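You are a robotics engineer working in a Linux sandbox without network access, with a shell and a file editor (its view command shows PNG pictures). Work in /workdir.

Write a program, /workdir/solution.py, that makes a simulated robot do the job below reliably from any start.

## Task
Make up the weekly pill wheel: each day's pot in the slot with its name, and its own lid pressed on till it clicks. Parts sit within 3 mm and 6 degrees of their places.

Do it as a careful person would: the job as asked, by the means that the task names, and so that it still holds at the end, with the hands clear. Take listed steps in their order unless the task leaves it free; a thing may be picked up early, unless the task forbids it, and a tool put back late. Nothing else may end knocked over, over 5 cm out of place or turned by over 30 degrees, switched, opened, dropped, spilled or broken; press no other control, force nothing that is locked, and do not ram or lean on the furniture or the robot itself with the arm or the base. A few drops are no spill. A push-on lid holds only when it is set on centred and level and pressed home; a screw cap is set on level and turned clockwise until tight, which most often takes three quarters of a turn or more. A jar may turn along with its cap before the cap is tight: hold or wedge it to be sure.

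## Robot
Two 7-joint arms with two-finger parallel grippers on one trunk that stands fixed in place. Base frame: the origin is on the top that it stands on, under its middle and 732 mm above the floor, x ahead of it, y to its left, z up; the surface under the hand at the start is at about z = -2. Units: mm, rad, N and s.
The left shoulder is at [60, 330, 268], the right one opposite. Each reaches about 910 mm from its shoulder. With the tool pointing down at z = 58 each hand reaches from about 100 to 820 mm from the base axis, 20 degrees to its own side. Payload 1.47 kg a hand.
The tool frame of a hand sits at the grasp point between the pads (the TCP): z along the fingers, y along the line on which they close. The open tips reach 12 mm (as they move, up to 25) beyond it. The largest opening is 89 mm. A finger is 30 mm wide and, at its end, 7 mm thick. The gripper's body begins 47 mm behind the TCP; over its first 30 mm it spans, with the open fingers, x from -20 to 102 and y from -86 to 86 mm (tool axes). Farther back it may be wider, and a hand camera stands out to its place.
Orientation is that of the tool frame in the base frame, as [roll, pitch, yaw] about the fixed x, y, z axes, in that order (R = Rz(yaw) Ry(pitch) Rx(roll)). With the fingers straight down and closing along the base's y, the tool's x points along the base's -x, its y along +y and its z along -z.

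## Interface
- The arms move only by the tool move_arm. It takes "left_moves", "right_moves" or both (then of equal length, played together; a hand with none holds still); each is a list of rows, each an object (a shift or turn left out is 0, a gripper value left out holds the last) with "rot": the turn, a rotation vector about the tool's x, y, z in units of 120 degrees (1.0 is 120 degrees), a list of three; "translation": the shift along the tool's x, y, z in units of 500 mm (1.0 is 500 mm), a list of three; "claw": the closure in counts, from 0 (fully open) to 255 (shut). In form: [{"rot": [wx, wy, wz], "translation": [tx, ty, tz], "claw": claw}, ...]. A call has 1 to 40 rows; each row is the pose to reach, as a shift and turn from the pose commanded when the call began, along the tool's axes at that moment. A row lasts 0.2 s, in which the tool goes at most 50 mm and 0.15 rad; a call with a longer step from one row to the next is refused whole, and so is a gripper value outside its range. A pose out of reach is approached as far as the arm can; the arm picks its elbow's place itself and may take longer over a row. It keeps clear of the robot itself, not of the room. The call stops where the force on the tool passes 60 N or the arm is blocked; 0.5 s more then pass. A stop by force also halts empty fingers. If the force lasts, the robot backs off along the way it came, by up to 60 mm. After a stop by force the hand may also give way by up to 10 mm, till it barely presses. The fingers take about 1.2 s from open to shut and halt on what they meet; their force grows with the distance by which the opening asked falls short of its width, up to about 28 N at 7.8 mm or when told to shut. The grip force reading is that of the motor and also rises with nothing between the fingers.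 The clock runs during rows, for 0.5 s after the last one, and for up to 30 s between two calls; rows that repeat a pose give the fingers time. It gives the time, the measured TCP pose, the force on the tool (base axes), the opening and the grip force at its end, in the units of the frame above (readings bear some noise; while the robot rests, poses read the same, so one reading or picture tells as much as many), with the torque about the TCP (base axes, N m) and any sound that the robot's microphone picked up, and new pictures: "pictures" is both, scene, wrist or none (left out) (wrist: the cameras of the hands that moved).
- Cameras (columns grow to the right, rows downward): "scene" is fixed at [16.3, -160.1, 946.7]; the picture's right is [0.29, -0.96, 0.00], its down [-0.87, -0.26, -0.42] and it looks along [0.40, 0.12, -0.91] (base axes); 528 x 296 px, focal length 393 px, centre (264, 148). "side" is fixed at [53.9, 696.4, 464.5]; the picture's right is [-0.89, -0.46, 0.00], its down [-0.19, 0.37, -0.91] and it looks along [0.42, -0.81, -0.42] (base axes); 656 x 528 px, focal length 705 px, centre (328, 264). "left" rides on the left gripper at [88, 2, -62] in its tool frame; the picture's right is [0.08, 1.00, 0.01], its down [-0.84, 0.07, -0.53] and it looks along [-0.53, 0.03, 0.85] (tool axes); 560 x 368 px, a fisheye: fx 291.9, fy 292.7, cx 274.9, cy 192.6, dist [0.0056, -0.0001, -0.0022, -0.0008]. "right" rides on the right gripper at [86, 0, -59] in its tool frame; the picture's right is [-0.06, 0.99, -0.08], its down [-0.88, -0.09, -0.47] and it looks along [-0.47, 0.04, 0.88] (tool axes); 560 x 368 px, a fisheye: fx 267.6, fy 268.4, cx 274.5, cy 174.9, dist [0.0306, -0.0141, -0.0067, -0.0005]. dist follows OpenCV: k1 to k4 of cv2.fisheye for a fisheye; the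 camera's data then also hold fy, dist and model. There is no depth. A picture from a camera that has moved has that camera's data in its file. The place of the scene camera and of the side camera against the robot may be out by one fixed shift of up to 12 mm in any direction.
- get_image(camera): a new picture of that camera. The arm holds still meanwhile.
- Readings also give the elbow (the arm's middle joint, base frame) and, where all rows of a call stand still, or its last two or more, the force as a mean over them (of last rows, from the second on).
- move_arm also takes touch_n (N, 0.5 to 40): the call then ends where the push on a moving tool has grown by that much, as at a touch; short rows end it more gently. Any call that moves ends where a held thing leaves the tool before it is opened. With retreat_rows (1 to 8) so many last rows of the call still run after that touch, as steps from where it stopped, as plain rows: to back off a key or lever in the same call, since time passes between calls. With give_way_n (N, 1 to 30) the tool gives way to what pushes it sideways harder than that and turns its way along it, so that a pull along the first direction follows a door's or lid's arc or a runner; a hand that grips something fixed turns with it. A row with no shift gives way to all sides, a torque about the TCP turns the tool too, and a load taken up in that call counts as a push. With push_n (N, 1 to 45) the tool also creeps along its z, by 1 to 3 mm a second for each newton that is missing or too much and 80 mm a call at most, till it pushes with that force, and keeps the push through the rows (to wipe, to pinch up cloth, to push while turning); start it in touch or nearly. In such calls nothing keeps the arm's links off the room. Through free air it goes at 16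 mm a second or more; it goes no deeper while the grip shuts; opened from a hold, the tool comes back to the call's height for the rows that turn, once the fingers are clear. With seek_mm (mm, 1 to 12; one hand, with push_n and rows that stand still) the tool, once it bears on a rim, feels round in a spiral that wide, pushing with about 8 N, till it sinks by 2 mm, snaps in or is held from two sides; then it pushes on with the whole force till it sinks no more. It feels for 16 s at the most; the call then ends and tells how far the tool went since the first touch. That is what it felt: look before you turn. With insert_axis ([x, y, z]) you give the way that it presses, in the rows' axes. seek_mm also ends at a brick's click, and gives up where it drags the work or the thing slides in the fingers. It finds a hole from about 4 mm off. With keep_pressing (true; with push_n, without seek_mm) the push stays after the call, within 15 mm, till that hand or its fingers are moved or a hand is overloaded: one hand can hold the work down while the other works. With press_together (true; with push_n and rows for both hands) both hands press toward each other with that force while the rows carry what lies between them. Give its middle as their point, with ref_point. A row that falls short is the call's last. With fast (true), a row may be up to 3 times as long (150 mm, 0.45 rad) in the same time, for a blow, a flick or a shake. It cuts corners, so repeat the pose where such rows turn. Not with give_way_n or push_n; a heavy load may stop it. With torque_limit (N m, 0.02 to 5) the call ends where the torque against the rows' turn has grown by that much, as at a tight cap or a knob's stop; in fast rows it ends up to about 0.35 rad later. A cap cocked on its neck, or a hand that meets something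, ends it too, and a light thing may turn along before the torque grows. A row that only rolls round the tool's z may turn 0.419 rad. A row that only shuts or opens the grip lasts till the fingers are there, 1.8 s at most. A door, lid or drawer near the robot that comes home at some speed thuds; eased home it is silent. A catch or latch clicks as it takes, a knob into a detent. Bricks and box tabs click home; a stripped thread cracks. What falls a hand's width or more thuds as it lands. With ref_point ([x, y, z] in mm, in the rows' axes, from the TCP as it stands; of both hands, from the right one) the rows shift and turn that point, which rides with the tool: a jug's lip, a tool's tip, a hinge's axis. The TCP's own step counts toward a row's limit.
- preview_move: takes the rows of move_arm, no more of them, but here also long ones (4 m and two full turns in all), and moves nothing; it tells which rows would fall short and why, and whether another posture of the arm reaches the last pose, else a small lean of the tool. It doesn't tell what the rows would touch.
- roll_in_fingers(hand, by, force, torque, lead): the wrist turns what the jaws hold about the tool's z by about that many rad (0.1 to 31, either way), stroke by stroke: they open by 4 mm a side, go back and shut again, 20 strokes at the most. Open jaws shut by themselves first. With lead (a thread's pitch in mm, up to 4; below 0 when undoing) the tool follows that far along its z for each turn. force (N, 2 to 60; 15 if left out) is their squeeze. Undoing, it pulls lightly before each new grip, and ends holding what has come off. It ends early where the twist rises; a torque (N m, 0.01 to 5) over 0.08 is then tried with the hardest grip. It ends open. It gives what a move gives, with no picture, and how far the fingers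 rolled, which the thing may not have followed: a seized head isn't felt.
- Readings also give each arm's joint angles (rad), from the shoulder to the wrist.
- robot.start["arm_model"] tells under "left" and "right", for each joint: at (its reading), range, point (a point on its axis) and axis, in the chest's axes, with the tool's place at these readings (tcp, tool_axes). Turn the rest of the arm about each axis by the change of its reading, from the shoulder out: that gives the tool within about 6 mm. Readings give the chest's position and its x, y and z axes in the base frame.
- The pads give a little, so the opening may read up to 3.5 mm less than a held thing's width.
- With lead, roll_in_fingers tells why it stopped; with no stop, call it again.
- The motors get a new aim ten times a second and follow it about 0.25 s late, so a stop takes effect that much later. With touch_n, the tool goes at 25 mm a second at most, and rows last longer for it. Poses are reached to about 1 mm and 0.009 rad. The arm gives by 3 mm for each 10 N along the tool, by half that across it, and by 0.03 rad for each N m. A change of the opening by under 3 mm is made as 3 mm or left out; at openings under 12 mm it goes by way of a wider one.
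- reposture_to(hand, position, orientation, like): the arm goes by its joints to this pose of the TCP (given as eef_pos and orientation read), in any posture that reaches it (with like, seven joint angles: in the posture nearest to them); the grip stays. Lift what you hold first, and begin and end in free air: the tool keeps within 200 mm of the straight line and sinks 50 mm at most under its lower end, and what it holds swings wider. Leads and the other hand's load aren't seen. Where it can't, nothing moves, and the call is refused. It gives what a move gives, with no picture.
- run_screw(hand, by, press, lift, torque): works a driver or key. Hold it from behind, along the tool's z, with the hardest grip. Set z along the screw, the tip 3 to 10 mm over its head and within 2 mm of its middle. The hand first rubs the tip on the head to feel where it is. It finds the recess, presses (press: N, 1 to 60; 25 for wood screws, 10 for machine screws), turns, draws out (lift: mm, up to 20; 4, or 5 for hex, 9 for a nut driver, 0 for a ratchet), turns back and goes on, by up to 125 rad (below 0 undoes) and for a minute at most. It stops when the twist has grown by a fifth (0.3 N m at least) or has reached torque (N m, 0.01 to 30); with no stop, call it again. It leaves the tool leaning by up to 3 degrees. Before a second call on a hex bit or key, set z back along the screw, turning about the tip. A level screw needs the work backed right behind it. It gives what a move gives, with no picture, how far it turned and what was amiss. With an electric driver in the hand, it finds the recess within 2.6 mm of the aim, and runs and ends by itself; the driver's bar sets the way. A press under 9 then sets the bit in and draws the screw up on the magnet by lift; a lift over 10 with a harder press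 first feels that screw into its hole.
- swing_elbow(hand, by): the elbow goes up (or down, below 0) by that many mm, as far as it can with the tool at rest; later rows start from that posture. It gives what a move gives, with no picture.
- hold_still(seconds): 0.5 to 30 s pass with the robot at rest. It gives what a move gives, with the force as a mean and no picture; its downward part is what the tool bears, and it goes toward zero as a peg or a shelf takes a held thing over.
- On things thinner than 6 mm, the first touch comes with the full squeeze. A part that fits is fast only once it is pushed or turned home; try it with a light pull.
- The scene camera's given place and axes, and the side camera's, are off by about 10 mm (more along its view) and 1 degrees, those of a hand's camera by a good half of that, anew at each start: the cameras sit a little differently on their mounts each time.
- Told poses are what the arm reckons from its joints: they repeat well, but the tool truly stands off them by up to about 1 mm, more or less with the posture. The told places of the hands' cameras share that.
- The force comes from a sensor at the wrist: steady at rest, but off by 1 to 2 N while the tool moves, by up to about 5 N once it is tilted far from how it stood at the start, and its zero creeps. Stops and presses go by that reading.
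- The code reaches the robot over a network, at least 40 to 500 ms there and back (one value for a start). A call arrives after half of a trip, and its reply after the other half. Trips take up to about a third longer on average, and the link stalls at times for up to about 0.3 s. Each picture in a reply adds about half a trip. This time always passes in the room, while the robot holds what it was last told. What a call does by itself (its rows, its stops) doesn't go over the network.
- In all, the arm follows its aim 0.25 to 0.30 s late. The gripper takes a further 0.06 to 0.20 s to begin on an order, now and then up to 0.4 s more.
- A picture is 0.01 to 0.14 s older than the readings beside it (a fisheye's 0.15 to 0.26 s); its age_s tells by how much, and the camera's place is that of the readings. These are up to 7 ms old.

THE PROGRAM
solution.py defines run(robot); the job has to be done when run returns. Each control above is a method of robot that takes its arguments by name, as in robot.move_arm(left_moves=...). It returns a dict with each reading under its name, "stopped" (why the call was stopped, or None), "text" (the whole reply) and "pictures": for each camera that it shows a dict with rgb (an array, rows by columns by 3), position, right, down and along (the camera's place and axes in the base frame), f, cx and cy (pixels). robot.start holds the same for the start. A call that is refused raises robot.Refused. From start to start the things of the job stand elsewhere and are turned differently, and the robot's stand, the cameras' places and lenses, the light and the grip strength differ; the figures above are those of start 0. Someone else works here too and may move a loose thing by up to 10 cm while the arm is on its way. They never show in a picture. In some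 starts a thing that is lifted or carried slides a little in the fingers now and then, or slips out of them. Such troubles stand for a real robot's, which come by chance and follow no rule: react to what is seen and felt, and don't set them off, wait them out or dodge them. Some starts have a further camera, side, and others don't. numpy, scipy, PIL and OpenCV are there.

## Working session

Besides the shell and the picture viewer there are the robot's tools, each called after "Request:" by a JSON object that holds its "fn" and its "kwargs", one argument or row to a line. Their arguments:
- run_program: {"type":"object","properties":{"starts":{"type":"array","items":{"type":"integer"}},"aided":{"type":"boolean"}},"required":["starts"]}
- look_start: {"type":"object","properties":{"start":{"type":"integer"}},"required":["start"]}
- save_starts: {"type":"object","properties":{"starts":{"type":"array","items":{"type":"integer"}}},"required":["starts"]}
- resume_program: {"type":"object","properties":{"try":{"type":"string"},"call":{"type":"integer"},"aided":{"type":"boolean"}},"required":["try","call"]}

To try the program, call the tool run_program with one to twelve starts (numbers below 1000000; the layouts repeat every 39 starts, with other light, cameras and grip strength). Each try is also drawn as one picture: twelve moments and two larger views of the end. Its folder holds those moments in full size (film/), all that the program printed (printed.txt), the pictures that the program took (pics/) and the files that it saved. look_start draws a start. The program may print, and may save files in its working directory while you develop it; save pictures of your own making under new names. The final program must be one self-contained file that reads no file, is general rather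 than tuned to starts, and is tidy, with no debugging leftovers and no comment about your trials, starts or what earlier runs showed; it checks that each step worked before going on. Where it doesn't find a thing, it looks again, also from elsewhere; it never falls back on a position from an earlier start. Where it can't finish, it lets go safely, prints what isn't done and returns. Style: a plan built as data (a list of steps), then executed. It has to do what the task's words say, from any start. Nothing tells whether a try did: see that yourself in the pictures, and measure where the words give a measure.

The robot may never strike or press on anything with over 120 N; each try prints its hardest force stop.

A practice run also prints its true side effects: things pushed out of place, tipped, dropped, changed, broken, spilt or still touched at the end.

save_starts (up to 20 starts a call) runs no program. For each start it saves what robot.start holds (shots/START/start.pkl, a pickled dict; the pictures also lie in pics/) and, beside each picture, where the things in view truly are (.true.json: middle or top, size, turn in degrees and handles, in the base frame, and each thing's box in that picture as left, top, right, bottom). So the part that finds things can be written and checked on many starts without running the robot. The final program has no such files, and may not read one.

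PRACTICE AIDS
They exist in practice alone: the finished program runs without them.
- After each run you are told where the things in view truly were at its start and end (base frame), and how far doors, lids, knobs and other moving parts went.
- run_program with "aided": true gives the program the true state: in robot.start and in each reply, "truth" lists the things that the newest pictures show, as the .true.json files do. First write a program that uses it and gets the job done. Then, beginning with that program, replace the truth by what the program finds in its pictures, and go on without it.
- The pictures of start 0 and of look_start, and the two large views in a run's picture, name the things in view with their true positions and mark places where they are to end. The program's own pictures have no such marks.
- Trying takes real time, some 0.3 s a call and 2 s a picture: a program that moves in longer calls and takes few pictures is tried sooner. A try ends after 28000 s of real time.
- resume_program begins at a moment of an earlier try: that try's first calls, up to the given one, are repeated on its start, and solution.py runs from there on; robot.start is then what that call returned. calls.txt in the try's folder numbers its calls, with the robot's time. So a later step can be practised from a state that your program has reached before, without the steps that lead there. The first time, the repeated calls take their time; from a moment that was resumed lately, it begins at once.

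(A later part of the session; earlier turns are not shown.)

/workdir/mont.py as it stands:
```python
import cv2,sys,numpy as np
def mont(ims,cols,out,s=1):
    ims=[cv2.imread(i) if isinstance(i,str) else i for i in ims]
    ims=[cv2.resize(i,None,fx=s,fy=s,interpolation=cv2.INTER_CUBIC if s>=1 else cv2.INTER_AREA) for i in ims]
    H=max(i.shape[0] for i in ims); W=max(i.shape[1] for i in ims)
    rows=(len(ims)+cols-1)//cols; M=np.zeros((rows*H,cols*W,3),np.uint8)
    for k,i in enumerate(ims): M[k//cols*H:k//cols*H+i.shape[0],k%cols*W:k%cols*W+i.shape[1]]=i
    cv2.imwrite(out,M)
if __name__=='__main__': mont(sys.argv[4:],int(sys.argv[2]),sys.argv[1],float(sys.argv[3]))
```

```bash
cd /workdir && cat src/10_geometry.py src/40_motion.py src/50_bench.py
```

```text
"""Makes up the weekly pill wheel: every pot into its day's slot, then every lid onto its pot.

The hand cameras are calibrated on the wheel, the parts are found by fitting their known shapes to
the pictures, and every grasp, insertion and click is checked before the next step begins.
Lengths are in mm, angles in rad; poses are 4 x 4 matrices in the base frame.
"""
import itertools
import math
from dataclasses import dataclass, field
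from functools import lru_cache

import cv2
import numpy as np
from scipy import ndimage
from scipy.optimize import least_squares, linear_sum_assignment
from scipy.spatial import ConvexHull
from scipy.spatial.transform import Rotation

DAYS = ("Monday", "Tuesday", "Wednesday", "Thursday", "Friday", "Saturday", "Sunday")
DAY_RGB = np.array([(145, 53, 50), (170, 98, 50), (173, 146, 48), (50, 110, 62),
                    (46, 78, 136), (94, 62, 124), (186, 117, 147)], np.float32)

# Shapes at scale 1. A part's origin is the middle of the plane where pot and lid meet; its x points
# to the long side and its z up. The wheel's origin is the middle of the slots' floor, x to Monday.
SECTOR = 2 * math.pi / 7
HALF_DEPTH, HALF_WIDTH, POT_HEIGHT, WALL = 16.95, 18.15, 32.0, 3.1
LONG_SIDE = 2 * (HALF_WIDTH + HALF_DEPTH * math.tan(SECTOR / 2))
PLUG, PLATE, KNOB_TOP, KNOB_X, KNOB_HALF = 6.0, 2.8, 15.1, -5.4, (8.2, 5.75)
DISC_RADIUS, DISC_HEIGHT, FRAME_HEIGHT = 90.0, 24.0, 10.0
HUB, SLOT_MIDDLE, RIM_INNER, RIM_OUTER = 25.5, 43.1, 60.7, 64.3
LABEL_INNER, LABEL_OUTER, LABEL_HALF = 67.0, 84.7, 22.1

UP = np.array([0.0, 0.0, 1.0])
inv = np.linalg.inv
norm = np.linalg.norm


class Trouble(Exception):
    """A step did not work out; the message says how."""


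# ---------------------------------------------------------------------------------------- geometry

def wrap(angle):
    return (angle + math.pi) % (2 * math.pi) - math.pi


def unit(vectors):
    return vectors / (norm(vectors, axis=-1, keepdims=True) + 1e-9)


def azimuth(vector):
    return math.atan2(vector[1], vector[0])


def frame(axes=np.eye(3), origin=(0, 0, 0)):
    pose = np.eye(4)
    pose[:3, :3], pose[:3, 3] = axes, origin
    return pose


def shift(x=0.0, y=0.0, z=0.0):
    return frame(origin=(x, y, z))


def turn(x=0.0, y=0.0, z=0.0):
    return frame(cv2.Rodrigues(np.array([x, y, z], float))[0])


def twist(six):
    return shift(*six[:3]) @ turn(*six[3:])


def untwist(pose):
    return np.r_[pose[:3, 3], Rotation.from_matrix(pose[:3, :3]).as_rotvec()]


def carry_points(pose, points):
    return np.asarray(points) @ pose[:3, :3].T + pose[:3, 3]


def tilt_of(pose):
    return math.acos(np.clip(pose[2, 2], -1, 1))


def levelled(pose):
    return shift(*pose[:3, 3]) @ turn(z=azimuth(pose[:, 0]))


def pointing_down(position, heading):
    """The tool pose with the fingers straight down and the camera on the side given by heading."""
    return shift(*position) @ turn(z=heading) @ turn(x=math.pi)


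class Prism:
    """A convex upright prism over an anticlockwise outline."""

    def __init__(self, outline, bottom, top):
        self.outline, self.bottom, self.top = np.array(outline, float), bottom, top
        run = np.roll(self.outline, -1, 0) - self.outline
        sides = unit(np.c_[run[:, 1], -run[:, 0], np.zeros(len(run))])
        self.normals = np.vstack([sides, UP, -UP])
        self.offsets = np.r_[(sides[:, :2] * self.outline).sum(1), top, -bottom]
        self.corners = np.array([(*p, z) for z in (bottom, top) for p in self.outline])

    def edges(self):
        """Each edge in the form that Shape takes."""
        count = len(self.outline)
        for i in range(count):
            a, b, side = self.outline[i], self.outline[(i + 1) % count], self.normals[i]
            yield (*a, self.top), (*b, self.top), side, UP, None
            yield (*a, self.bottom), (*b, self.bottom), side, -UP, None
            if self.top - self.bottom > 5:
                yield (*a, self.bottom), (*a, self.top), side, self.normals[(i - 1) % count], None

    def hides(self, points, eye, margin):
        room = self.offsets + margin - points @ self.normals.T
        pace = (eye - points) @ self.normals.T
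        hit = room / np.where(abs(pace) < 1e-9, 1e-9, pace)
        return np.where(pace < 0, hit, 0).max(1) < np.where(pace >= 0, hit, 1).min(1)

    def distance(self, points):
        return (points @ self.normals.T - self.offsets).max(-1)


def box(x0, x1, y0, y1, z0, z1):
    return Prism([(x0, y0), (x1, y0), (x1, y1), (x0, y1)], z0, z1)


def trapezoid(inset=0.0):
    depth, width = HALF_DEPTH - inset, HALF_WIDTH - inset / math.cos(SECTOR / 2)
    flare = depth * math.tan(SECTOR / 2)
    return np.array([(-depth, flare - width), (depth, -flare - width),
                     (depth, width + flare), (-depth, width - flare)])


def along_outline(outline, height, step):
    return np.array([(*(a + (b - a) * t), height) for a, b in zip(outline, np.roll(outline, -1, 0))
                     for t in np.linspace(0.1, 0.9, max(2, int(norm(b - a) / step)))])


def chroma(rgb):
    """Colour without brightness: the length tells the saturation, the direction the hue."""
    axes = np.array([[2, -1, -1], [0, 3 ** 0.5, -3 ** 0.5]], np.float32).T / 6 ** 0.5
    return rgb @ axes / (rgb.mean(-1, keepdims=True) + 12)


class Shape:
    """Points along a thing's edges, with what a picture should show across each of them.

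    An edge is (start, end, normal, normal, inside), where inside is the way in which (brightness,
    chroma) changes on stepping onto the thing, or None for the thing's own colour.
    """

    def __init__(self, edges, solids, scale, step, skin=()):
        rows = []
        for a, b, first, second, inside in edges:
            a, b = np.array(a, float), np.array(b, float)
            length = norm(b - a)
            for t in np.linspace(1.2 / length, 1 - 1.2 / length, max(2, int(length / step))):
                rows.append([(a + (b - a) * t) * scale, (b - a) / length, first, second,
                             np.zeros(3) if inside is None else inside])
        self.points, self.tangents, self.first, self.second, self.inside = np.array(rows).swapaxes(0, 1)
        self.tinted = ~self.inside.any(1)
        self.solids = [Prism(s.outline * scale, s.bottom * scale, s.top * scale) for s in solids]
        self.corners = np.vstack([s.corners for s in self.solids])
        self.skin = np.array(skin) * scale


BRIGHT = np.array([1.0, 0.0, 0.0])


def marking(a, b, inside, steepness=0.2):
    """An edge that is seen from above, with the outside on the right of the way from a to b."""
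    out = unit(np.cross(np.subtract(b, a), UP))
    return a, b, unit(UP + 0.01 * out), unit(UP + steepness * out), inside


@lru_cache(maxsize=None)
def shape_of(kind, scale, step=2.0):
    if kind == "pot":
        body = Prism(trapezoid(), 0.8 - POT_HEIGHT, 0)
        mouth = np.c_[trapezoid(WALL), np.zeros(4)]
        edges = [*body.edges(), *(marking(mouth[i], mouth[i - 1], BRIGHT, 0) for i in range(4))]
        return Shape(edges, [body], scale, step, along_outline(trapezoid(WALL / 2), 0, 3))
    if kind == "lid":
        plate, plug = Prism(trapezoid(), 0, PLATE), Prism(trapezoid(WALL + 1), -PLUG, 0)
        knob = box(KNOB_X - KNOB_HALF[0], KNOB_X + KNOB_HALF[0], -KNOB_HALF[1], KNOB_HALF[1], PLATE, KNOB_TOP)
        edges = [*plate.edges(), *(edge for edge in knob.edges() if edge[3][2] > -1)]
        edges += [(a, b, unit(0.6 * side - UP), -UP, None) for a, b, side, end, _ in plug.edges() if end[2] == -1]
        return Shape(edges, [plate, knob, plug], scale, step, along_outline(trapezoid(2.0), PLATE, 3))
    edges, solids, ridge = [], [], FRAME_HEIGHT - 1.4
    for day in range(7):
        slot, spoke = turn(z=-day * SECTOR)[:3, :3], turn(z=(0.5 - day) * SECTOR)[:3, :3]
        label = unit(np.r_[0.5, unit(chroma(DAY_RGB[day]))])
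        for axes, a, b, inside, steepness in (
                (slot, (LABEL_OUTER, 4 - LABEL_HALF, 0), (LABEL_OUTER, LABEL_HALF - 4, 0), label, 0),
                (slot, (LABEL_INNER, -LABEL_HALF, 0), (LABEL_OUTER, -LABEL_HALF, 0), label, 0),
                (slot, (LABEL_OUTER, LABEL_HALF, 0), (LABEL_INNER, LABEL_HALF, 0), label, 0),
                (slot, (RIM_INNER, 25, ridge), (RIM_INNER, -25, ridge), BRIGHT, 0.9),
                (slot, (RIM_OUTER, -28, ridge), (RIM_OUTER, 28, ridge), BRIGHT, 0.9),
                (slot, (HUB, -10, ridge - 1.1), (HUB, 10, ridge - 1.1), BRIGHT, 0.9),
                (spoke, (31, -1.6, ridge), (64, -1.6, ridge), BRIGHT, 0.9),
                (spoke, (64, 1.6, ridge), (31, 1.6, ridge), BRIGHT, 0.9)):
            edges.append(marking(axes @ a, axes @ b, inside, steepness))
        wall = [(r, side * r * math.tan(SECTOR / 2), 0)
                for r, side in ((RIM_INNER, -1), (RIM_OUTER, -1), (RIM_OUTER, 1), (RIM_INNER, 1))]
        solids.append(Prism((wall @ slot.T)[:, :2], 0, ridge))
    return Shape(edges, solids, scale, 2.5)


def tip_reach(gap):
    """How far the fingertips stand beyond the TCP at this opening."""
    return float(np.interp(gap, (0, 10, 20, 30, 42, 54, 70, 89), (24.3, 24.9, 25.1, 24.8, 23.8, 22.2, 18.6, 12)))


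def finger_solids(gap):
    """Pads, ribs and knuckles in the tool frame."""
    tip, solids = tip_reach(gap), []
    for side in (-1, 1):
        for half, thick, low, high in ((15, 6.5, 45, 0), (8, 13, 45, 2), (15, 42, 75, 45)):
            y0, y1 = sorted((side * gap / 2, side * (gap / 2 + thick)))
            solids.append(box(-half, half, y0, y1, tip - low, tip - high))
    return solids


# ------------------------------------------------------------------------------------------ motion

def heading_of(tool):
    """The tool's turn about the vertical, whatever its lean."""
    return math.atan2(tool[1, 0] + tool[0, 1], tool[0, 0] - tool[1, 1])


def lean_of(tool):
    """The rotation vector (base axes) that takes the tool from straight down to where it points."""
    return untwist(tool @ inv(pointing_down((0, 0, 0), heading_of(tool))))[3:]


def straight(start, goal, step):
    """Poses along the straight line, at most step mm and a row's turn apart."""
    way = untwist(inv(start) @ goal)
    count = max(1, math.ceil(norm(way[:3]) / step), math.ceil(norm(way[3:]) / 0.12))
    return [start @ twist(way * k / count) for k in range(1, count + 1)]


def hand_balls(gap):
    """The hand as rows of (x, y, z, radius) in the tool frame: camera, body, knuckles and fingers."""
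    tip = tip_reach(gap)
    balls = [(95, 0, -76, 28), (55, 0, -105, 20), (0, 0, -100, 48), (0, 0, -150, 50), (0, 0, -215, 60)]
    for side in (-1, 1):
        balls.append((0, side * (gap / 2 + 23), tip - 62, 20))
        outline = [*itertools.product((-15, -5, 5, 15), (0, 6.5)), (-8, 12), (0, 12), (8, 12)]
        balls += [(x, side * (gap / 2 + y), tip - back, 0) for x, y in outline for back in (0, 12, 26, 40)]
    return np.array(balls, float)


def clearance(tools, balls, obstacles):
    """For each tool pose, the least room between the balls and the obstacles, given as (pose, solids)."""
    centres = np.array([carry_points(tool, balls[:, :3]) for tool in tools])
    room = np.full(len(centres), 100.0)
    for pose, solids in obstacles:
        local = carry_points(inv(pose), centres)
        for solid in solids:
            room = np.minimum(room, (solid.distance(local) - balls[:, 3]).min(1))
    return room


class Arm:
    """One arm with its gripper and camera. aim is the pose last commanded, from which rows count."""

    GIVE = 0.3  # mm by which the aim lies beyond the tool for each newton of push

    def __init__(self, robot, name):
        self.robot, self.name, self.reply, self.camera = robot, name, robot.start, Camera()
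        model = robot.start["arm_model"][name]
        self.column = np.add(model["point"][0], robot.start["chest position"])[:2]
        self.roll_sense = -np.sign(np.dot(model["axis"][6], model["tool_axes"][2]))
        self.side = np.sign(self.column[1])
        self.aim, self.sounds = self.pose, []
        self.lens = inv(self.pose) @ self.look().told
        self.calibrated = self.parked = False

    def reading(self, name):
        return np.array(self.reply[f"{self.name}_{name}"], float)

    @property
    def pose(self):
        return frame(Rotation.from_euler("xyz", self.reading("orientation")).as_matrix(), self.reading("eef_pos"))

    @property
    def gap(self):
        return float(self.reading("grip_width"))

    @property
    def push(self):
        return float(-self.reading("force") @ self.pose[:3, 2])

    def bearing(self, position):
        return azimuth(position[:2] - self.column)

    def roll_for(self, tool):
        """How far the camera is turned from pointing away from the column; the wrist ends near +-pi."""
        return wrap(heading_of(tool) - self.bearing(tool[:3, 3]))

    def wrist_radius(self, tool):
        return norm(carry_points(tool, (0, 0, -250))[:2] - self.column)

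    def sweep(self, waypoints, step):
        """Rows through the waypoints that pass round the column and never turn the wrist past its end."""
        rolls = [self.roll_for(tool) for tool in waypoints]
        if waypoints[0] is self.aim:
            joint = self.roll_sense * self.reading("joint angles")[6]
            rolls[0] = joint + wrap(rolls[0] - joint)
        knots = np.array([np.r_[tool[:3, 3], lean_of(tool), roll, min(norm(tool[:2, 3] - self.column), 240)]
                          for tool, roll in zip(waypoints, rolls)])

        def pose_at(t):
            state = np.array([np.interp(t, range(len(knots)), values) for values in knots.T])
            out = state[:2] - self.column
            position = np.r_[self.column + unit(out) * max(norm(out), state[7]), state[2]]
            return shift(*position) @ turn(*state[3:6]) @ pointing_down((0, 0, 0), azimuth(out) + state[6])

        times = np.linspace(0, len(knots) - 1, 24 * len(knots) - 23)
        probes = [pose_at(t) for t in times]
        ways = np.array([untwist(inv(a) @ b) for a, b in zip(probes, probes[1:])])
        needed = np.r_[0, np.cumsum(np.maximum(norm(ways[:, :3], axis=1) / step, norm(ways[:, 3:], axis=1) / 0.135))]
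        marks = np.linspace(0, needed[-1], math.ceil(needed[-1] + 1e-6) + 1)[1:]
        return [pose_at(t) for t in np.interp(marks, needed, times)]

    def rows(self, ways, gap=None):
        claw = {} if gap is None else {"claw": int(np.clip(round(255 * (1 - gap / 89)), 0, 255))}
        return {f"{self.name}_moves": [{"translation": (way[:3] / 500).tolist(),
                                        "rot": (way[3:] / math.radians(120)).tolist(), **claw} for way in ways]}

    def reaches(self, *legs):
        """Whether the arm can follow these lists of poses, one after the other."""
        stride, ways = math.ceil(sum(map(len, legs)) / (40 - len(legs))), [np.zeros(6)]
        for pose in (pose for leg in legs for pose in leg[::-stride][::-1]):
            way = untwist(inv(self.aim) @ pose)
            laps = (way + np.r_[0, 0, 0, 2 * math.pi * lap * unit(way[3:])] for lap in (0, -1, 1))
            ways.append(min(laps, key=lambda way: norm(way - ways[-1])))
        try:
            return "every row is in reach" in self.robot.preview_move(**self.rows(ways[1:]))["text"]
        except self.robot.Refused:
            return False

    def move(self, poses, gap=None, **options):
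        """Plays the poses; tells whether the arm was stopped on the way."""
        for first in range(0, len(poses), 39):
            batch, self.parked = poses[first:first + 39], False
            try:
                ways = [untwist(inv(self.aim) @ pose) for pose in (*batch, batch[-1])]
                self.reply = self.robot.move_arm(**self.rows(ways, gap), **options)
            except self.robot.Refused as refusal:
                raise Trouble(f"a move was refused: {refusal}") from refusal
            self.sounds.append(str(self.reply.get("heard", "")))
            felt = self.pose @ shift(z=self.GIVE * self.push if self.push > 3 else 0)
            spare = np.clip(untwist(inv(felt) @ batch[-1])[3:], -0.005, 0.005)
            self.aim = shift(*np.clip((batch[-1] - felt)[:3, 3], -0.7, 0.7)) @ felt @ turn(*spare)
            if self.reply["stopped"]:
                return True
        return False

    def go(self, poses, gap=None):
        """Plays the poses through free air, and makes sure of having arrived."""
        for _ in range(2):
            if self.move(poses, gap):
                raise Trouble(f"the arm was stopped: {self.reply['stopped']}")
            miss = untwist(inv(poses[-1]) @ self.pose)
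            if norm(miss[:3]) < 2.5 and norm(miss[3:]) < 0.025:
                return
            if norm(miss[:3]) > 30 or norm(miss[3:]) > 0.2:
                break
            poses = straight(self.aim, poses[-1], 15)
        raise Trouble(f"the {self.name} arm fell short of its goal")

    def line(self, goal, step=20.0, gap=None):
        self.go(straight(self.aim, goal, step), gap)

    def tidy_posture(self):
        """Untwists the arm, whose elbow drifts round in the course of the work."""
        joints, pose = self.reading("joint angles"), self.pose
        if abs(joints[2]) > 0.9:
            like = [-self.bearing(pose[:3, 3]), -0.8, 0, 2.4, 0, 1.3, self.roll_sense * self.roll_for(pose)]
            try:
                self.reply = self.robot.reposture_to(hand=self.name, position=pose[:3, 3].tolist(), like=like,
                                                     orientation=self.reading("orientation").tolist())
                self.aim = self.pose
            except self.robot.Refused:
                pass

    def grip(self, gap):
        self.move([self.aim], gap)

    def look(self):
        picture = self.robot.get_image(camera=self.name)["pictures"][self.name]
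        return View(picture, self.camera, [(self.pose, finger_solids(self.gap))])

    def aiming(self, point, heading, pitch, distance, bearing=(0.0, 0.0)):
        """The tool pose from which the camera sees point at this distance and bearing off its axis."""
        axes = pointing_down((0, 0, 0), heading) @ turn(y=pitch)
        return shift(*(point - carry_points(axes @ self.lens, distance * unit(np.r_[bearing, 1])))) @ axes


# --------------------------------------------------------------------------------- what lies where

SLIGHT_DOUBT = (1, 1, 1, 0.02, 0.02, 0.02)


@dataclass(eq=False)
class Part:
    """A pot or lid. pose is where it lies loose, None if it is lost; home means seated or clicked on."""
    kind: str
    day: int
    tint: np.ndarray
    pose: np.ndarray = None
    last_place: np.ndarray = None
    home: bool = False
    tried: list = field(default_factory=list)

    def __str__(self):
        return f"the {DAYS[self.day]} {self.kind}"

    def lose(self, pose):
        self.pose, self.last_place, self.home = None, pose[:3, 3].copy(), False


def hue_gap(first, second):
    return abs(wrap(azimuth(first) - azimuth(second)))


def tint_misfit(first, second):
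    return (hue_gap(first, second) / 0.14) ** 2 + (math.log(norm(first) / norm(second) + 1e-3) / 0.3) ** 2


def distinct(sightings):
    """The best sighting at each place, the best of all first."""
    kept = []
    for seen in sorted(sightings, key=lambda seen: -seen.support):
        if all(norm((other.pose - seen.pose)[:2, 3]) > 26 for other in kept):
            kept.append(seen)
    return kept


class Bench:
    """The robot's picture of the table."""

    def __init__(self, columns):
        self.parts = {(kind, day): Part(kind, day, chroma(DAY_RGB[day])) for kind in ("pot", "lid") for day in range(7)}
        self.wheel, self.scale, self.views = None, 1.0, []
        self.fixtures = [(shift(*place), [self.drum(55, -20, 400)]) for place in ((0, 0), *columns)]

    @staticmethod
    def drum(radius, bottom, top):
        return Prism([(radius * math.cos(a), radius * math.sin(a)) for a in np.arange(14) * SECTOR / 2], bottom, top)

    @property
    def table(self):
        return self.wheel[2, 3] - DISC_HEIGHT * self.scale

    def shape(self, kind):
        return shape_of(kind, self.scale)

    def seat(self, day):
        """Where the day's pot, and likewise its lid, belongs."""
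        return self.wheel @ turn(z=-day * SECTOR) @ shift(SLOT_MIDDLE * self.scale, 0, POT_HEIGHT * self.scale)

    def others(self, *skipped):
        return [(self.seat(part.day) if part.home else part.pose, self.shape(part.kind).solids)
                for part in self.parts.values() if part not in skipped and (part.home or part.pose is not None)]

    def obstacles(self, *skipped):
        if self.wheel is None:
            return self.fixtures
        wheel = [self.drum(DISC_RADIUS * self.scale, -50, 0), self.drum(72 * self.scale, 0, FRAME_HEIGHT * self.scale)]
        table = shift(z=self.table), [box(-2000, 2000, -2000, 2000, -500, 0)]
        return [*self.fixtures, (self.wheel, wheel), table, *self.others(*skipped)]

    def levels(self):
        """The heights at which a loose part can lie, each with its range of distances from the wheel's middle."""
        floor, rim = self.wheel[2, 3], DISC_RADIUS * self.scale
        yield self.table, rim + 4, math.inf
        yield floor, 0, rim + 4
        if any(part.home for part in self.parts.values()):
            yield floor + (POT_HEIGHT - 3) * self.scale, 0, RIM_OUTER * self.scale + 8

    def places(self, views, area, level, inner, outer, tint=None):
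        return [place for place in blobs(views, area, level, tint) if inner <= norm(place[:2] - self.wheel[:2, 3]) < outer
                and clearance([shift(*place)], np.zeros((1, 4)), self.fixtures)[0] > -8]

    def near(self, place, *skipped):
        return [(pose, solids) for pose, solids in self.others(*skipped) if norm(pose[:3, 3] - place) < 120]

    def fit(self, part, guess, doubt, views, pivot=np.eye(4), held=()):
        """Fits the part's shape near guess; what has another day's colour gets no support."""
        shape, near = self.shape(part.kind), [*held, *self.near(guess[:3, 3], part, self.parts["pot", part.day])]
        fit = fit_shape(shape, guess, doubt, views, part.tint, pivot, near)
        if hue_gap(tint_at(views, carry_points(fit.pose, shape.skin), near), part.tint) > 0.6:
            fit.support = 0.0
        return fit

    def find_parts(self):
        """Notes where the parts stand on the table, telling the days apart by their colours."""
        sightings = []
        for place in self.places(self.views, TABLE_TOP, *next(self.levels()))[:45]:
            if not any(seen.support > 0.5 and norm(seen.pose[:2, 3] - place[:2]) < 22 for seen in sightings):
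                seen = sight_part(self.views, place, self.table, self.scale, {"pot": [np.eye(4)], "lid": [np.eye(4)]})
                if seen and seen.support > 0.4:
                    sightings.append(seen)
        sightings, parts = distinct(sightings), list(self.parts.values())
        costs = np.full((len(parts), len(sightings) + len(parts)), 22.0)
        for (row, part), (column, seen) in itertools.product(enumerate(parts), enumerate(sightings)):
            doubt = 100 * max(0.0, 0.52 - seen.support) + 100 * (seen.kind != part.kind)
            costs[row, column] = tint_misfit(seen.tint, part.tint) + doubt
        for row, column in zip(*linear_sum_assignment(costs)):
            if column < len(sightings):
                parts[row].pose, parts[row].tint = sightings[column].pose, sightings[column].tint

    def search(self, part, views, area):
        """Sightings that may be this part, on the table or the wheel and any way up, the likeliest first."""
        sightings = []
        for level, inner, outer in self.levels():
            places = self.places(views, area, level, inner, outer, part.tint)
            loose = [other.pose[:2, 3] for other in self.parts.values() if other.pose is not None and not other.home]
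            for place in [place for place in places if all(norm(place[:2] - other) > 16 for other in loose)][:6]:
                for stances, doubt in (([np.eye(4)], 0), (tumbled_stances(part.kind), 0.08)):
                    seen = sight_part(views, place, level, self.scale, {part.kind: stances}, part.tint, self.near(place))
                    if seen and not self.is_another(part, seen, views):
                        seen.support -= doubt
                        sightings.append(seen)
                        if seen.support > 0.6:
                            return [seen]
        return distinct(seen for seen in sightings if seen.support > 0.3)

    def is_another(self, part, seen, views):
        """Whether the sighting is better explained by its colour, or by a part that is known to be there."""
        for other in self.parts.values():
            pose = self.seat(other.day) if other.home else other.pose
            if pose is not None and norm((pose - seen.pose)[:2, 3]) < 24 and abs(pose - seen.pose)[2, 3] < 30:
                if other.day != part.day and hue_gap(seen.tint, other.tint) < hue_gap(seen.tint, part.tint):
                    return True
                if other.day == part.day and self.fit(other, pose, SLIGHT_DOUBT, views).support > seen.support:
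                    return True
        return hue_gap(seen.tint, part.tint) > 0.4

    def track_wheel(self, views, held=()):
        """Updates the wheel's pose, also if it has been moved; tells how far it went, or None if it is not seen."""
        def fit_at(guess, doubt):
            contents = [(guess @ inv(self.wheel) @ self.seat(part.day), self.shape(part.kind).solids)
                        for part in self.parts.values() if part.home]
            return fit_shape(self.shape("wheel"), guess, doubt, views, others=[*contents, *held])

        fit = fit_at(self.wheel, (2, 2, 0.6, 0.002, 0.002, 0.025))
        if fit.support < 0.55:
            filled = tuple(day for day in range(7) if self.parts["pot", day].home)
            guess, _ = spot_wheel(views, around(self.wheel[:3, 3], 240), self.wheel[2, 3], [self.scale], filled)
            fit = max(fit, fit_at(guess, (4, 4, 0.6, 0.002, 0.002, 0.05)), key=lambda fit: fit.support)
        if fit.support < 0.42 or fit.count < 40:
            return None
        moved = norm((fit.pose - self.wheel)[:2] @ (60, 0, 0, 1))
        self.wheel = levelled(fit.pose)
        return moved

    def free_spots(self, part):
        """Places near the wheel where the part can be set down, the barest and roomiest first."""
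        spots, patch = [], np.array([*itertools.product(range(-28, 29, 4), range(-28, 29, 4), (0,))])
        obstacles = [entry for entry in self.obstacles(part) if entry[1][0].bottom > -100]
        for radius, angle in itertools.product((150, 185, 220), np.arange(24) * math.pi / 12):
            spot = np.r_[self.wheel[:2, 3] + radius * np.array([math.cos(angle), math.sin(angle)]), self.table]
            room = clearance([shift(*spot)], np.array([(0, 0, 12, 0)]), obstacles)[0]
            if spot[0] > 120 and room > 42:
                looks = [appearance(view.colours(view.project(spot + patch))) for view in best_views(self.views, spot, 3)]
                spots.append((np.median([norm(look.std(0)) for look in looks] or [1]) - min(room, 80) / 400, *spot))
        return [np.array(spot[1:]) for spot in sorted(spots)]
```

```bash
cd /workdir && cat dev/tr.sh dev/trace.py && cat runs/012_start98/printed.txt | cut -c1-250 | head -60
```

```text
#!/bin/bash
# tr.sh run from to
awk -v a=$2 -v b=$3 '$1>=a && $1<=b' /workdir/runs/$1/trace.txt | sed -e 's/row \([0-9]*\) (\(left\|right\) hand): the force on the tool changed.*/TOUCH \1/' -e 's/ the / /' -e "s/{'\(touch\|push\)_n': \([0-9]*\)}/\1\2/" | cut -c1-${4:-170}


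_run=run
def run(robot):
    import builtins, traceback
    robot=Logged(robot); out=open('trace.txt','w'); t0=time.time()
    def say(*a): builtins.print(robot.n,'%.0f'%robot.last['clock'],*a,file=out,flush=True)
    def hook(cls,name,after=None,before=None):
        f=getattr(cls,name)
        def g(*a,**k):
            if before: before(*a,**k)
            r=f(*a,**k)
            if after: after(r,*a,**k)
            return r
        setattr(cls,name,g)
    def pr(*a): say('PRINT',*a); builtins.print(robot.n,*a)
    globals()['print']=pr
    def snap(job,tag):
        robot.tag=tag; b=job.bench
        robot.states[robot.n]=pickle.dumps(dict(tag=tag,wheel=b.wheel,scale=b.scale,fix=[(p,[(s.outline,s.bottom,s.top) for s in S]) for p,S in b.fixtures],parts={k:dict(vars(p)) for k,p in b.parts.items()},arms={a.name:(a.camera.mount,a.camera.gains,a.aim,a.calibrated,a.parked) for a in job.arms}))
    def step(job,s): say('=====',s.title,'real %.0f'%(time.time()-t0)); snap(job,s.title)
    hook(Job,'attempt',before=step)
    hook(Job,'recover',lambda r,job,*a:snap(job,robot.tag))
    globals()['say']=say
    def moved(r,A,poses,gap=None,**k):
        m=untwist(inv(poses[-1])@A.pose)
        if k or r or A.sounds[-1] or len(poses)==1 or norm(m[:3])>2 or A.reading('elbow')[2]<230: say(' move',A.name[0],len(poses),k or '',fmt(m[:3]),'F',fmt(A.reading('force')),'gap',A.gap,A.sounds[-1],(A.reply['stopped'] or '')[11:100],'LOW ELBOW' if A.reading('elbow')[2]<230 else '')
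    hook(Arm,'move',moved)
    hook(Arm,'reaches',lambda r,A,*l: r or say(' noreach',A.name[0],robot.text[:170]))
    def true_pose(b,part):
        t=robot.truth.get('%s %s'%(DAYS[part.day].lower(),part.kind))
        if t and t['n']==robot.n: return shift(*t['centre'])@turn(z=math.radians(t['yaw']-90))@shift(z=(16 if part.kind=='pot' else -4.55)*b.scale)
    def fitted(r,b,part,guess,*a,**k):
        t=true_pose(b,part)
        say(' fit',part,fmt(inv(guess)@r.pose),'%.2f'%r.support,r.count,*(() if t is None else ('err',(r.pose-t)[:3,3].round(1))))
    hook(Bench,'fit',fitted)
    hook(Bench,'track_wheel',lambda r,b,*a: say(' wheel',r and round(r,1),fmt(b.wheel)))
    def brief(pose): return None if pose is None else ' '.join(map(str,np.r_[pose[:3,3],57.3*tilt_of(pose)].round().astype(int)))
    hook(Bench,'find_parts',lambda r,b,*a,**k: say(' found',' | '.join('%s%s %s'%(DAYS[p.day][:2],p.kind,brief(p.pose)) for p in b.parts.values())))
    hook(Bench,'search',lambda r,b,part,v,a: say(' search',part,len(v),[(brief(s.pose),round(s.support,2)) for s in r[:4]]))
    hook(Arm,'tidy_posture',lambda r,A: say(' posture',A.name,A.reading('joint angles').round(1)),lambda A: abs(A.reading('joint angles')[2])>.9 and say(' twisted',A.name,A.reading('joint angles').round(1)))
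    hook(Job,'choose_grasp',lambda r,job,part: say(' grasp',r[0].name,r[1].name,r[3],fmt(part.pose[:3,3]),'tilt %.0f'%(57.3*tilt_of(part.pose))))
    hook(Job,'calibrate',lambda r,job,A,*a: say(' calib',A.name,fmt(A.camera.mount),job.bench.scale,fmt(job.bench.wheel)))
    hook(Job,'lower',lambda r,*a: say(' left %.1f'%r))
    hook(Job,'set_aside',before=lambda job,*a:say(' set aside'))
    try: (resume if 'resume' in globals() else _run)(robot)
    except Exception: pr(traceback.format_exc())
    finally: robot.save()
86 Trying to seat the Monday pot: the arm was stopped: stopped in row 6 (left hand): the held thing left the tool; the commanded pose is now the measured one
105 Trying to seat the Monday pot: the Monday pot is not where it was seen
127 Trying to seat the Monday pot: there is no room to set the Monday pot down
129 Trying to seat the Monday pot: there is no room to set the Monday pot down
130 Trying to seat the Monday pot: there is no room to set the Monday pot down
131 Trying to seat the Monday pot: there is no room to set the Monday pot down
132 Trying to seat the Monday pot: there is no room to set the Monday pot down
133 Trying to seat the Monday pot: there is no room to set the Monday pot down
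134 Trying to seat the Monday pot: there is no room to set the Monday pot down
135 Trying to seat the Tuesday pot: there is no room to set the Monday pot down
136 Trying to seat the Tuesday pot: there is no room to set the Monday pot down
137 Trying to seat the Tuesday pot: there is no room to set the Monday pot down
138 Trying to seat the Tuesday pot: there is no room to set the Monday pot down
139 Trying to seat the Tuesday pot: there is no room to set the Monday pot down
140 Trying to seat the Tuesday pot: there is no room to set the Monday pot down
141 Trying to seat the Tuesday pot: there is no room to set the Monday pot down
142 Trying to seat the Tuesday pot: there is no room to set the Monday pot down
143 Trying to seat the Tuesday pot: there is no room to set the Monday pot down
144 Trying to seat the Wednesday pot: there is no room to set the Monday pot down
145 Trying to seat the Wednesday pot: there is no room to set the Monday pot down
146 Trying to seat the Wednesday pot: there is no room to set the Monday pot down
147 Trying to seat the Wednesday pot: there is no room to set the Monday pot down
148 Trying to seat the Wednesday pot: there is no room to set the Monday pot down
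149 Trying to seat the Wednesday pot: there is no room to set the Monday pot down
150 Trying to seat the Wednesday pot: there is no room to set the Monday pot down
151 Trying to seat the Wednesday pot: there is no room to set the Monday pot down
344 Not done: seat the Monday pot; seat the Tuesday pot; click the Monday lid on; click the Tuesday lid on
```

```bash
cd /workdir && dev/tr.sh 012_start98 78 130 230
```

```text
78 146  posture right [ 1.1 -1.5 -0.6  2.2 -0.8  2.3  1.1]
79 146  grasp left ('wall', 0, 0, 0) True [365.84 341.93 32.30] tilt 11
81 149  fit Monday pot [-0.09 0.42 -0.25 -0.87 0.81 -0.08] 0.71 178 err [-0.1  3.3 -0. ]
83 151  fit Monday pot [0.13 0.20 0.72 0.49 -0.54 -0.17] 0.65 315 err [0.1 3.6 0.6]
83 151  fit Monday pot [-0.01 -0.31 -0.05 -0.02 -0.16 0.19] 0.61 137 err [-0.   3.3  0.6]
84 154  move l 9 touch4 [0.39 -0.78 0.05] F [0.00 0.30 -0.20] gap 5.9   
85 156  move l 1  [0.41 -0.68 -0.05] F [0.20 0.20 0.10] gap 2.7   
86 158  move l 6  [0.20 -0.02 7.17] F [-0.10 0.10 -0.20] gap 0.0  row 6 (left hand): held thing left the tool; the commanded pose is now the measured o 
86 158 PRINT Trying to seat Monday pot: the arm was stopped: stopped in row 6 (left hand): the held thing left the tool; the commanded pose is now the measured one
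87 159  move l 1  [-0.29 0.45 0.90] F [-0.10 0.10 -0.40] gap 5.9   
94 167  search Monday pot 2 [('415 338 21 87', 0.6)]
100 174  search Monday pot 2 [('415 338 21 87', 0.6)]
101 174  grasp left ('corners', 1, np.float64(0.15)) False [415.45 337.61 20.68] tilt 87
103 180  fit Monday pot [-1.08 0.03 -1.13 0.33 0.52 0.13] 0.61 176 err [ 13.4  -4.8 -12.3]
105 182  fit Monday pot [-0.20 0.03 -0.08 -0.07 -0.05 0.01] 0.31 352 err [-51.7 -56.7  -9.1]
105 182  fit Monday pot [-0.05 0.10 0.12 0.01 0.03 -0.00] 0.02 176 err [-51.5 -56.7  -9.1]
105 182 PRINT Trying to seat Monday pot: the Monday pot is not where it was seen
112 194  search Monday pot 2 [('476 383 16 90', 0.61)]
118 200  search Monday pot 2 [('476 383 16 90', 0.6)]
119 200  grasp left ('corners', 1, np.float64(0.15)) False [475.79 382.89 15.96] tilt 90
121 206  fit Monday pot [-1.48 0.22 -0.91 0.48 0.12 -0.04] 0.52 176 err [  9.4 -11.3 -13.6]
123 208  fit Monday pot [-0.06 -0.15 -0.04 -0.09 -0.19 -0.10] 0.52 352 err [  9.3 -11.3 -13.5]
123 208  fit Monday pot [0.06 -0.06 0.02 -0.30 -0.10 -0.06] 0.54 176 err [  9.2 -11.4 -13.6]
124 212  move l 13 touch4 [0.05 0.04 0.24] F [0.00 0.20 0.20] gap 57.7   
125 214  move l 1  [-0.08 0.06 0.12] F [-0.10 0.40 0.00] gap 47.2   
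126 216  set aside
127 216  fit Monday pot [0.50 -0.19 0.18 0.10 0.15 -0.03] 0.58 115 err [  8.6 -11.  -13.5]
127 216  fit Monday pot [-2.07 -0.13 0.44 0.07 0.39 -0.10] 0.60 116 err [  8.8 -11.1 -14. ]
127 216 PRINT Trying to seat Monday pot: there is no room to set the Monday pot down
128 219  set aside
129 219  fit Monday pot [0.40 0.20 0.31 -0.03 0.15 -0.06] 0.72 115 err [  9.5 -11.6 -14.3]
129 219  fit Monday pot [-2.43 0.20 0.41 0.01 0.35 -0.13] 0.73 115 err [  9.5 -11.7 -14.5]
129 219 PRINT Trying to seat Monday pot: there is no room to set the Monday pot down
129 219  set aside
130 219  fit Monday pot [0.24 -0.00 0.08 0.05 0.12 -0.03] 0.73 115 err [  9.5 -11.7 -14.6]
130 219  fit Monday pot [-2.65 -0.01 0.13 0.08 0.25 -0.05] 0.73 115 err [  9.6 -11.7 -14.7]
130 219 PRINT Trying to seat Monday pot: there is no room to set the Monday pot down
130 219  set aside
```

```bash
cd /workdir && ls runs/012_start98 runs/012_start98/film | head -40; ls runs/012_start98/pics | head -80 | tr '\n' ' '; dev/tr.sh 012_start98 0 78 330; dev/tr.sh 012_start98 150 165 200; cat dev/common.py
```

```text
runs/012_start98:
calls.txt
film
film.png
log.pkl
pics
printed.txt
solution.py
states.pkl
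trace.txt

runs/012_start98/film:
00_0s.png
01_26s.png
02_58s.png
03_80s.png
04_107s.png
05_168s.png
06_202s.png
07_251s.png
08_317s.png
09_395s.png
10_490s.png
11_606s.png
000_left.json 000_left.png 000_right.json 000_right.png 000_scene.json 000_scene.png 000_side.json 000_side.png 001_right.json 001_right.png 002_left.json 002_left.png 010_right.json 010_right.png 013_right.json 013_right.png 017_right.json 017_right.png 020_right.json 020_right.png 024_right.json 024_right.png 030_left.json 030_left.png 033_left.json 033_left.png 037_left.json 037_left.png 040_left.json 040_left.png 044_left.json 044_left.png 048_left.json 048_left.png 052_left.json 052_left.png 055_left.json 055_left.png 060_left.json 060_left.png 063_left.json 063_left.png 067_left.json 067_left.png 074_right.json 074_right.png 077_right.json 077_right.png 081_right.json 081_right.png 085_right.json 085_right.png 092_right.json 092_right.png 098_left.json 098_left.png 101_left.json 101_left.png 110_left.json 110_left.png 113_left.json 113_left.png 117_left.json 117_left.png 120_left.json 120_left.png 124_left.json 124_left.png 126_left.json 126_left.png 131_left.json 131_left.png 134_left.json 134_left.png 137_left.json 137_left.png 140_left.json 140_left.png 144_left.json 144_left.png 2 0 ===== find wheel real 3
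5 9  posture left [-0.7 -0.7 -0.   2.3 -0.   1.5 -0.2]
22 30  posture right [ 0.3 -1.  -0.6  2.3 -0.5  1.7  0.4]
55 80  calib left [2.20 1.11 6.70 0.36 -0.25 -0.18] 0.9403250985772664 [351.82 10.99 22.74 -0.00 -0.00 -166.54]
57 90  posture left [ 0.4 -1.  -0.6  2.3 -0.5  1.8  0.5]
70 107  noreach r right hand would fall short: row 5 (row 5: joint 1 at its end (1 is at shoulder); short by 8.0 mm and 0.087 rad; another posture of the arm reaches the last pose)
71 107  noreach r right hand would fall short: row 5 (row 5: joint 1 at its end (1 is at shoulder); short by 20.0 mm and 0.087 rad; another posture of the arm reaches the last pose)
72 107  noreach r right hand would fall short: row 5 (row 5: joint 1 at its end (1 is at shoulder); short by 20.0 mm and 0.087 rad; another posture of the arm reaches the last pose)
73 107  noreach r right hand would fall short: row 6 (row 6: joint 1 at its end (1 is at shoulder); short by 21.0 mm and 0.087 rad; another posture of the arm reaches the last pose)
76 111  calib right [0.89 0.87 -2.17 -0.45 -0.36 0.35] 0.9391735830911359 [352.19 10.58 22.60 -0.00 -0.00 -166.46]
76 111 ===== find pots and lids real 247
76 111  found Mopot 366 342 32 11 | Tupot 247 161 37 0 | Wepot 299 280 36 0 | Thpot 446 -152 36 1 | Frpot 114 231 30 1 | Sapot 377 168 36 0 | Supot 330 -147 35 1 | Molid 495 -292 10 3 | Tulid 441 -345 9 22 | Welid 434 128 11 1 | Thlid 312 164 13 1 | Frlid 218 -222 7 16 | Salid 233 -174 11 1 | Sulid 362 -347 9 16
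76 111 ===== seat Monday pot real 301
78 146  posture right [ 1.1 -1.5 -0.6  2.2 -0.8  2.3  1.1]
150 219  fit Monday pot [0.02 0.00 0.01 -0.00 -0.02 0.00] 0.73 117 err [  9.5 -11.7 -14.9]
150 219  fit Monday pot [-2.94 -0.01 -0.00 -0.00 -0.03 -0.01] 0.73 118 err [  9.5 -11.7 -14.9]
150 219 PRINT Trying to seat Wednesday pot: there is no room to set the Monday pot down
150 219  set aside
151 219  fit Monday pot [0.01 0.00 0.01 -0.04 0.00 0.01] 0.73 117 err [  9.5 -11.7 -14.9]
151 219  fit Monday pot [-2.93 -0.01 0.01 -0.03 0.00 0.01] 0.73 117 err [  9.6 -11.7 -14.9]
151 219 PRINT Trying to seat Wednesday pot: there is no room to set the Monday pot down
151 219  set aside
152 219  fit Monday pot [0.01 -0.08 -0.07 0.03 -0.02 -0.01] 0.72 117 err [  9.4 -11.7 -14.9]
152 219  fit Monday pot [-2.94 -0.09 -0.07 0.03 -0.03 -0.03] 0.72 118 err [  9.4 -11.7 -14.9]
155 267  move l 20 touch3 [-3.20 0.11 -2.58] F [-0.20 0.20 -0.30] gap 46.8  TOUCH 20
156 268  move l 1  [-1.10 0.09 0.01] F [-0.10 0.10 -0.10] gap 57.7   
158 271  grasp left ('wall', 1, 0, 0) True [299.10 280.43 36.32] tilt 0
160 278  fit Wednesday pot [0.30 -0.14 -0.10 0.81 0.07 -0.09] 0.83 178 err [-0.2  0.4  0.2]
162 280  fit Wednesday pot [-0.06 -0.03 -0.33 0.13 0.10 0.25] 0.79 329 err [-0.2  0.5 -0.1]
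162 280  fit Wednesday pot [-0.02 -0.25 0.13 0.03 -0.09 0.03] 0.76 151 err [-0.3  0.7 -0. ]
163 283  move l 10 touch4 [0.74 -0.10 -0.22] F [-0.30 0.10 -0.10] gap 6.2   
164 285  move l 1  [0.65 -0.14 -0.22] F [-0.10 0.00 -0.10] gap 2.7   
import sys,pickle,glob,time
sys.path.insert(0,'/workdir')
from mont import mont
for f in sorted(glob.glob('/workdir/src/[1-9]*.py')): exec(compile(open(f).read(),f,'exec'))
def draw(view,items,s=3,crop=None,half=60):
    im=cv2.resize(np.clip(view.image,0,255).astype(np.uint8)[...,::-1],None,fx=s,fy=s,interpolation=cv2.INTER_CUBIC)
    for it in items:
        shape,pose=it[:2]; col=it[2] if len(it)>2 else (0,255,0)
        eye=carry_points(inv(pose),view.eye); vis=np.ones(len(shape.points),bool)
        for so in shape.solids: vis&=~so.hides(shape.points,eye,-0.05)
        for u in (view.project(carry_points(pose,shape.points[vis]))+.5)*s-.5: cv2.circle(im,tuple(np.round(u*8).astype(int)),6,col,-1,cv2.LINE_AA,3)
    if crop is not None:
        u=view.project(np.array(crop,float))*s
        im=cv2.getRectSubPix(im,(int(2*half*s),int(2*half*s)),(float(u[0]),float(u[1])))
    return im
def load(run):
    log=pickle.load(open(glob.glob('/workdir/runs/*'+run)[-1]+'/log.pkl','rb')); cams={'left':Camera(),'right':Camera()}; T={}
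    for e in log:
        e['pic']['rgb']=cv2.imdecode(e['pic']['rgb'],1); c=e['cam']
        if c in cams:
            l=e['last']; e['tool']=frame(Rotation.from_euler('xyz',l[c+'_orientation']).as_matrix(),l[c+'_eef_pos'])
            e['view']=View(e['pic'],cams[c],[(e['tool'],finger_solids(l[c+'_grip_width']))])
        for t in e['truth'] or []: T.setdefault(t['name'],t)
    return log,cams,T
def fmt(v):
    v=np.array(v,float)
    if v.shape==(4,4): v=untwist(v)*[1,1,1,57.3,57.3,57.3]
    return '['+' '.join('%.2f'%a for a in v)+']'
def loadcal(n):
    log,cams,T=load('start%d'%n); R=pickle.load(open('/workdir/dev/cal%d.pkl'%n,'rb'))
    for c in R: cams[c].mount,cams[c].gains=R[c][:2]
    W=list(R.values())[-1][2]; s=float(np.mean([r[3] for r in R.values()]))
    return [e for e in log if e['cam'] in R],T,W,s
def tpose(t,kind,s): return shift(*t['centre'])@turn(z=math.radians(t['yaw']-90))@shift(z=(16 if kind=='pot' else -5)*s)

def state(run,n):
    S=pickle.load(open(glob.glob('/workdir/runs/*'+run)[-1]+'/states.pkl','rb'))
    k=max(k for k in S if k<=n); s=pickle.loads(S[k])
    b=Bench([np.array([60,-330.]),np.array([60,330.])]); b.wheel,b.scale=s['wheel'],s['scale']
    b.fixtures=[(p,[Prism(*x) for x in S]) for p,S in s['fix']]
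    for k,v in s['parts'].items(): vars(b.parts[k]).update(v)
    return b,s
def loadrun(run):
    log,cams,T=load(run); b,s=state(run,10**6)
    for c in cams: cams[c].mount,cams[c].gains=s['arms'][c][:2]
    return {e['n']:e for e in log}
```

View /workdir/runs/012_start98/film.png

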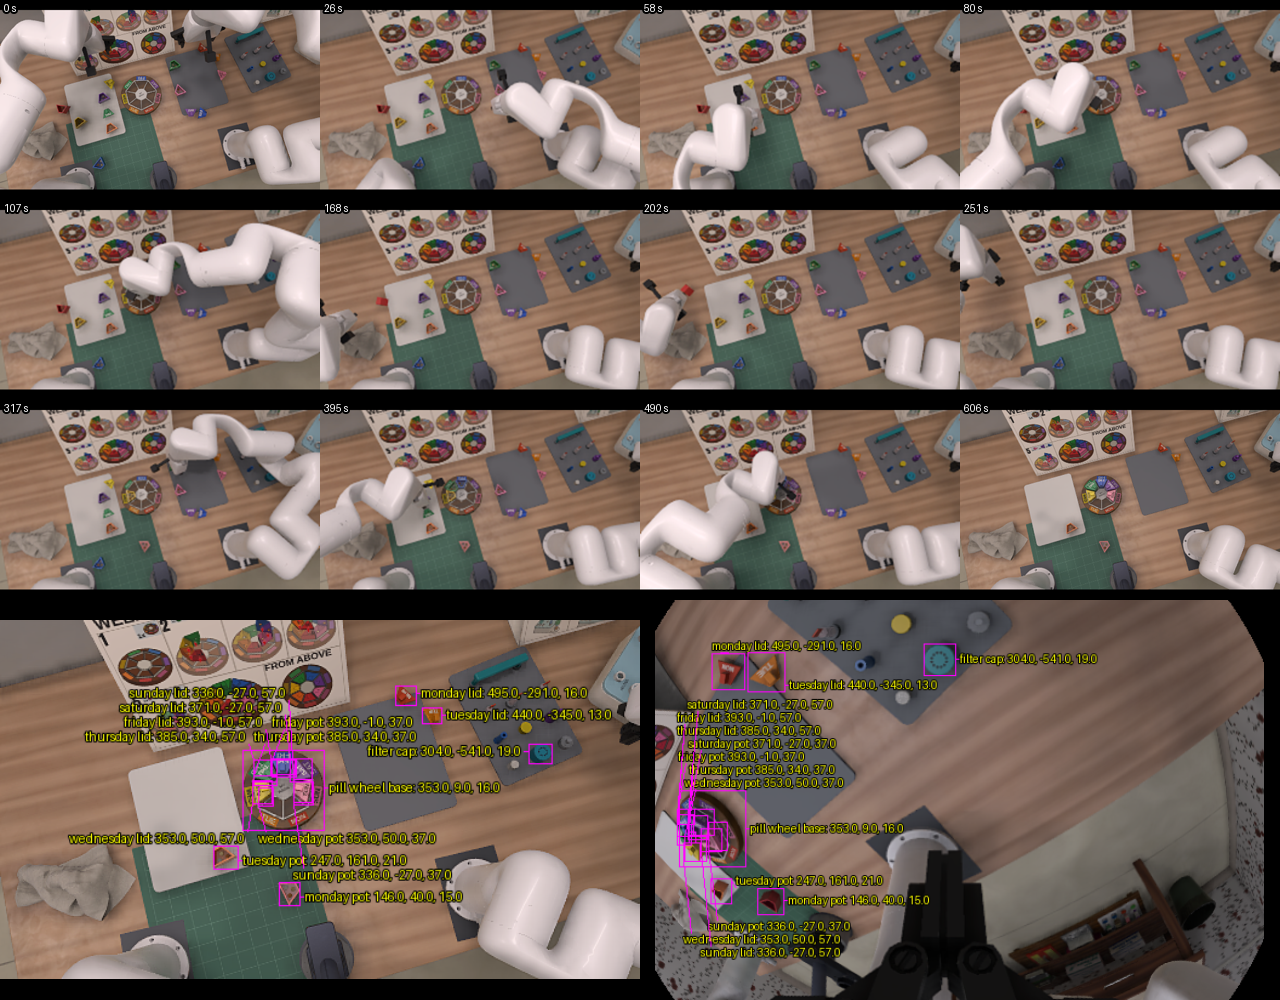

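```bash
cd /workdir && cat dev/t15.py dev/ed.py; dev/tr.sh 012_start96 105 142 200
```

```text
from common import *
class FA:
    def __init__(s,y): s.column=np.array([60.,y]); s.calibrated=True; s.parked=False; s.name='right' if y<0 else 'left'
    bearing=Arm.bearing; roll_for=Arm.roll_for; wrist_radius=Arm.wrist_radius
b,s=state('011_start88',300); job=Job.__new__(Job); job.bench=b; job.arms=[FA(-330),FA(330)]
for kind in ('pot','lid'):
    sh=b.shape(kind)
    for st in tumbled_stances(kind):
        out=[]
        for yaw in (0,1.5,3,4.5):
            P=turn(z=yaw)@st; P=shift(300,280,b.table-carry_points(P,sh.corners)[:,2].min())@P
            O=sorted([(g.cost+job.strain(a,P@g.local,g.gap,b.obstacles()),g) for a in job.arms for g in righting_grasps(sh,b.scale,P)],key=lambda o:o[0])
            out.append('%s %.2f phi %.0f'%(O[0][1].name[0],O[0][1].name[2],180-57.3*tilt_of(O[0][1].local)) if O and O[0][0]<1e9 else None)
        print(kind,round(57.3*tilt_of(st)),out)
def sub(path,old,new):
    p='/workdir/src/'+path; s=open(p).read(); assert s.count(old)==1,(s.count(old),old); open(p,'w').write(s.replace(old,new))
def between(path,a,b,new):
    p='/workdir/src/'+path; s=open(p).read(); assert s.count(a)==1,(s.count(a),a); i=s.index(a); j=s.index(b,i+len(a)) if b else len(s); open(p,'w').write(s[:i]+new+s[j:])
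G,V,F,M,B,J='10_geometry.py 20_vision.py 30_finding.py 40_motion.py 50_bench.py 60_job.py'.split()
111 179  search Monday pot 2 [('392 393 21 91', 0.63)]
117 185  search Monday pot 2 [('392 394 22 90', 0.61)]
118 185  grasp left ('corners', 1, np.float64(0.15)) False [392.08 393.73 21.77] tilt 90
120 191  fit Monday pot [-0.98 -0.23 -0.66 0.29 1.01 0.23] 0.68 176 err [  3.1  14.  -14.6]
122 193  fit Monday pot [0.29 -0.10 0.04 -0.07 0.13 -0.12] 0.67 352 err [  3.2  14.  -14.9]
122 193  fit Monday pot [0.04 -0.05 -0.05 -0.13 -0.25 -0.03] 0.69 176 err [  3.3  14.  -15. ]
123 197  move l 13 touch4 [-0.20 0.46 0.11] F [0.20 0.40 0.10] gap 58.8   
124 199  move l 1  [-0.11 0.34 0.02] F [-3.10 0.00 6.50] gap 48.6   
125 201  set aside
126 201  fit Monday pot [0.55 0.18 0.23 0.16 0.08 0.04] 0.57 119 err [  3.8  14.4 -14.9]
126 201  fit Monday pot [-2.21 0.16 0.34 0.19 0.16 0.09] 0.57 119 err [  3.9  14.5 -15.1]
126 201 PRINT Trying to seat Monday pot: there is no room to set the Monday pot down
127 205  set aside
128 205  fit Monday pot [0.13 0.02 0.08 0.11 0.03 0.08] 0.57 120 err [  4.2  14.6 -15.3]
128 205  fit Monday pot [-2.74 0.02 0.11 0.11 0.06 0.10] 0.58 120 err [  4.2  14.7 -15.4]
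128 205 PRINT Trying to seat Monday pot: there is no room to set the Monday pot down
128 205  set aside
129 205  fit Monday pot [0.15 0.09 -0.00 0.03 0.02 0.03] 0.58 120 err [  4.1  14.6 -15.5]
129 205  fit Monday pot [-2.73 0.10 0.03 0.05 0.03 0.05] 0.58 120 err [  4.2  14.7 -15.6]
132 217  move l 20 touch3 [-6.19 0.18 -7.30] F [0.50 1.00 0.40] gap 48.6  TOUCH 17
133 218  move l 1  [-0.52 0.21 -0.35] F [0.10 0.90 0.10] gap 58.4   
135 221  grasp left ('wall', 0, 0, 0) True [368.43 337.60 38.25] tilt 41
137 225  fit Monday pot [-0.79 -0.56 -0.07 2.60 0.47 -0.20] 0.25 178 err [-16.5 -16.6   2.3]
137 225 PRINT Trying to seat Monday pot: the Monday pot is not where it was seen
```

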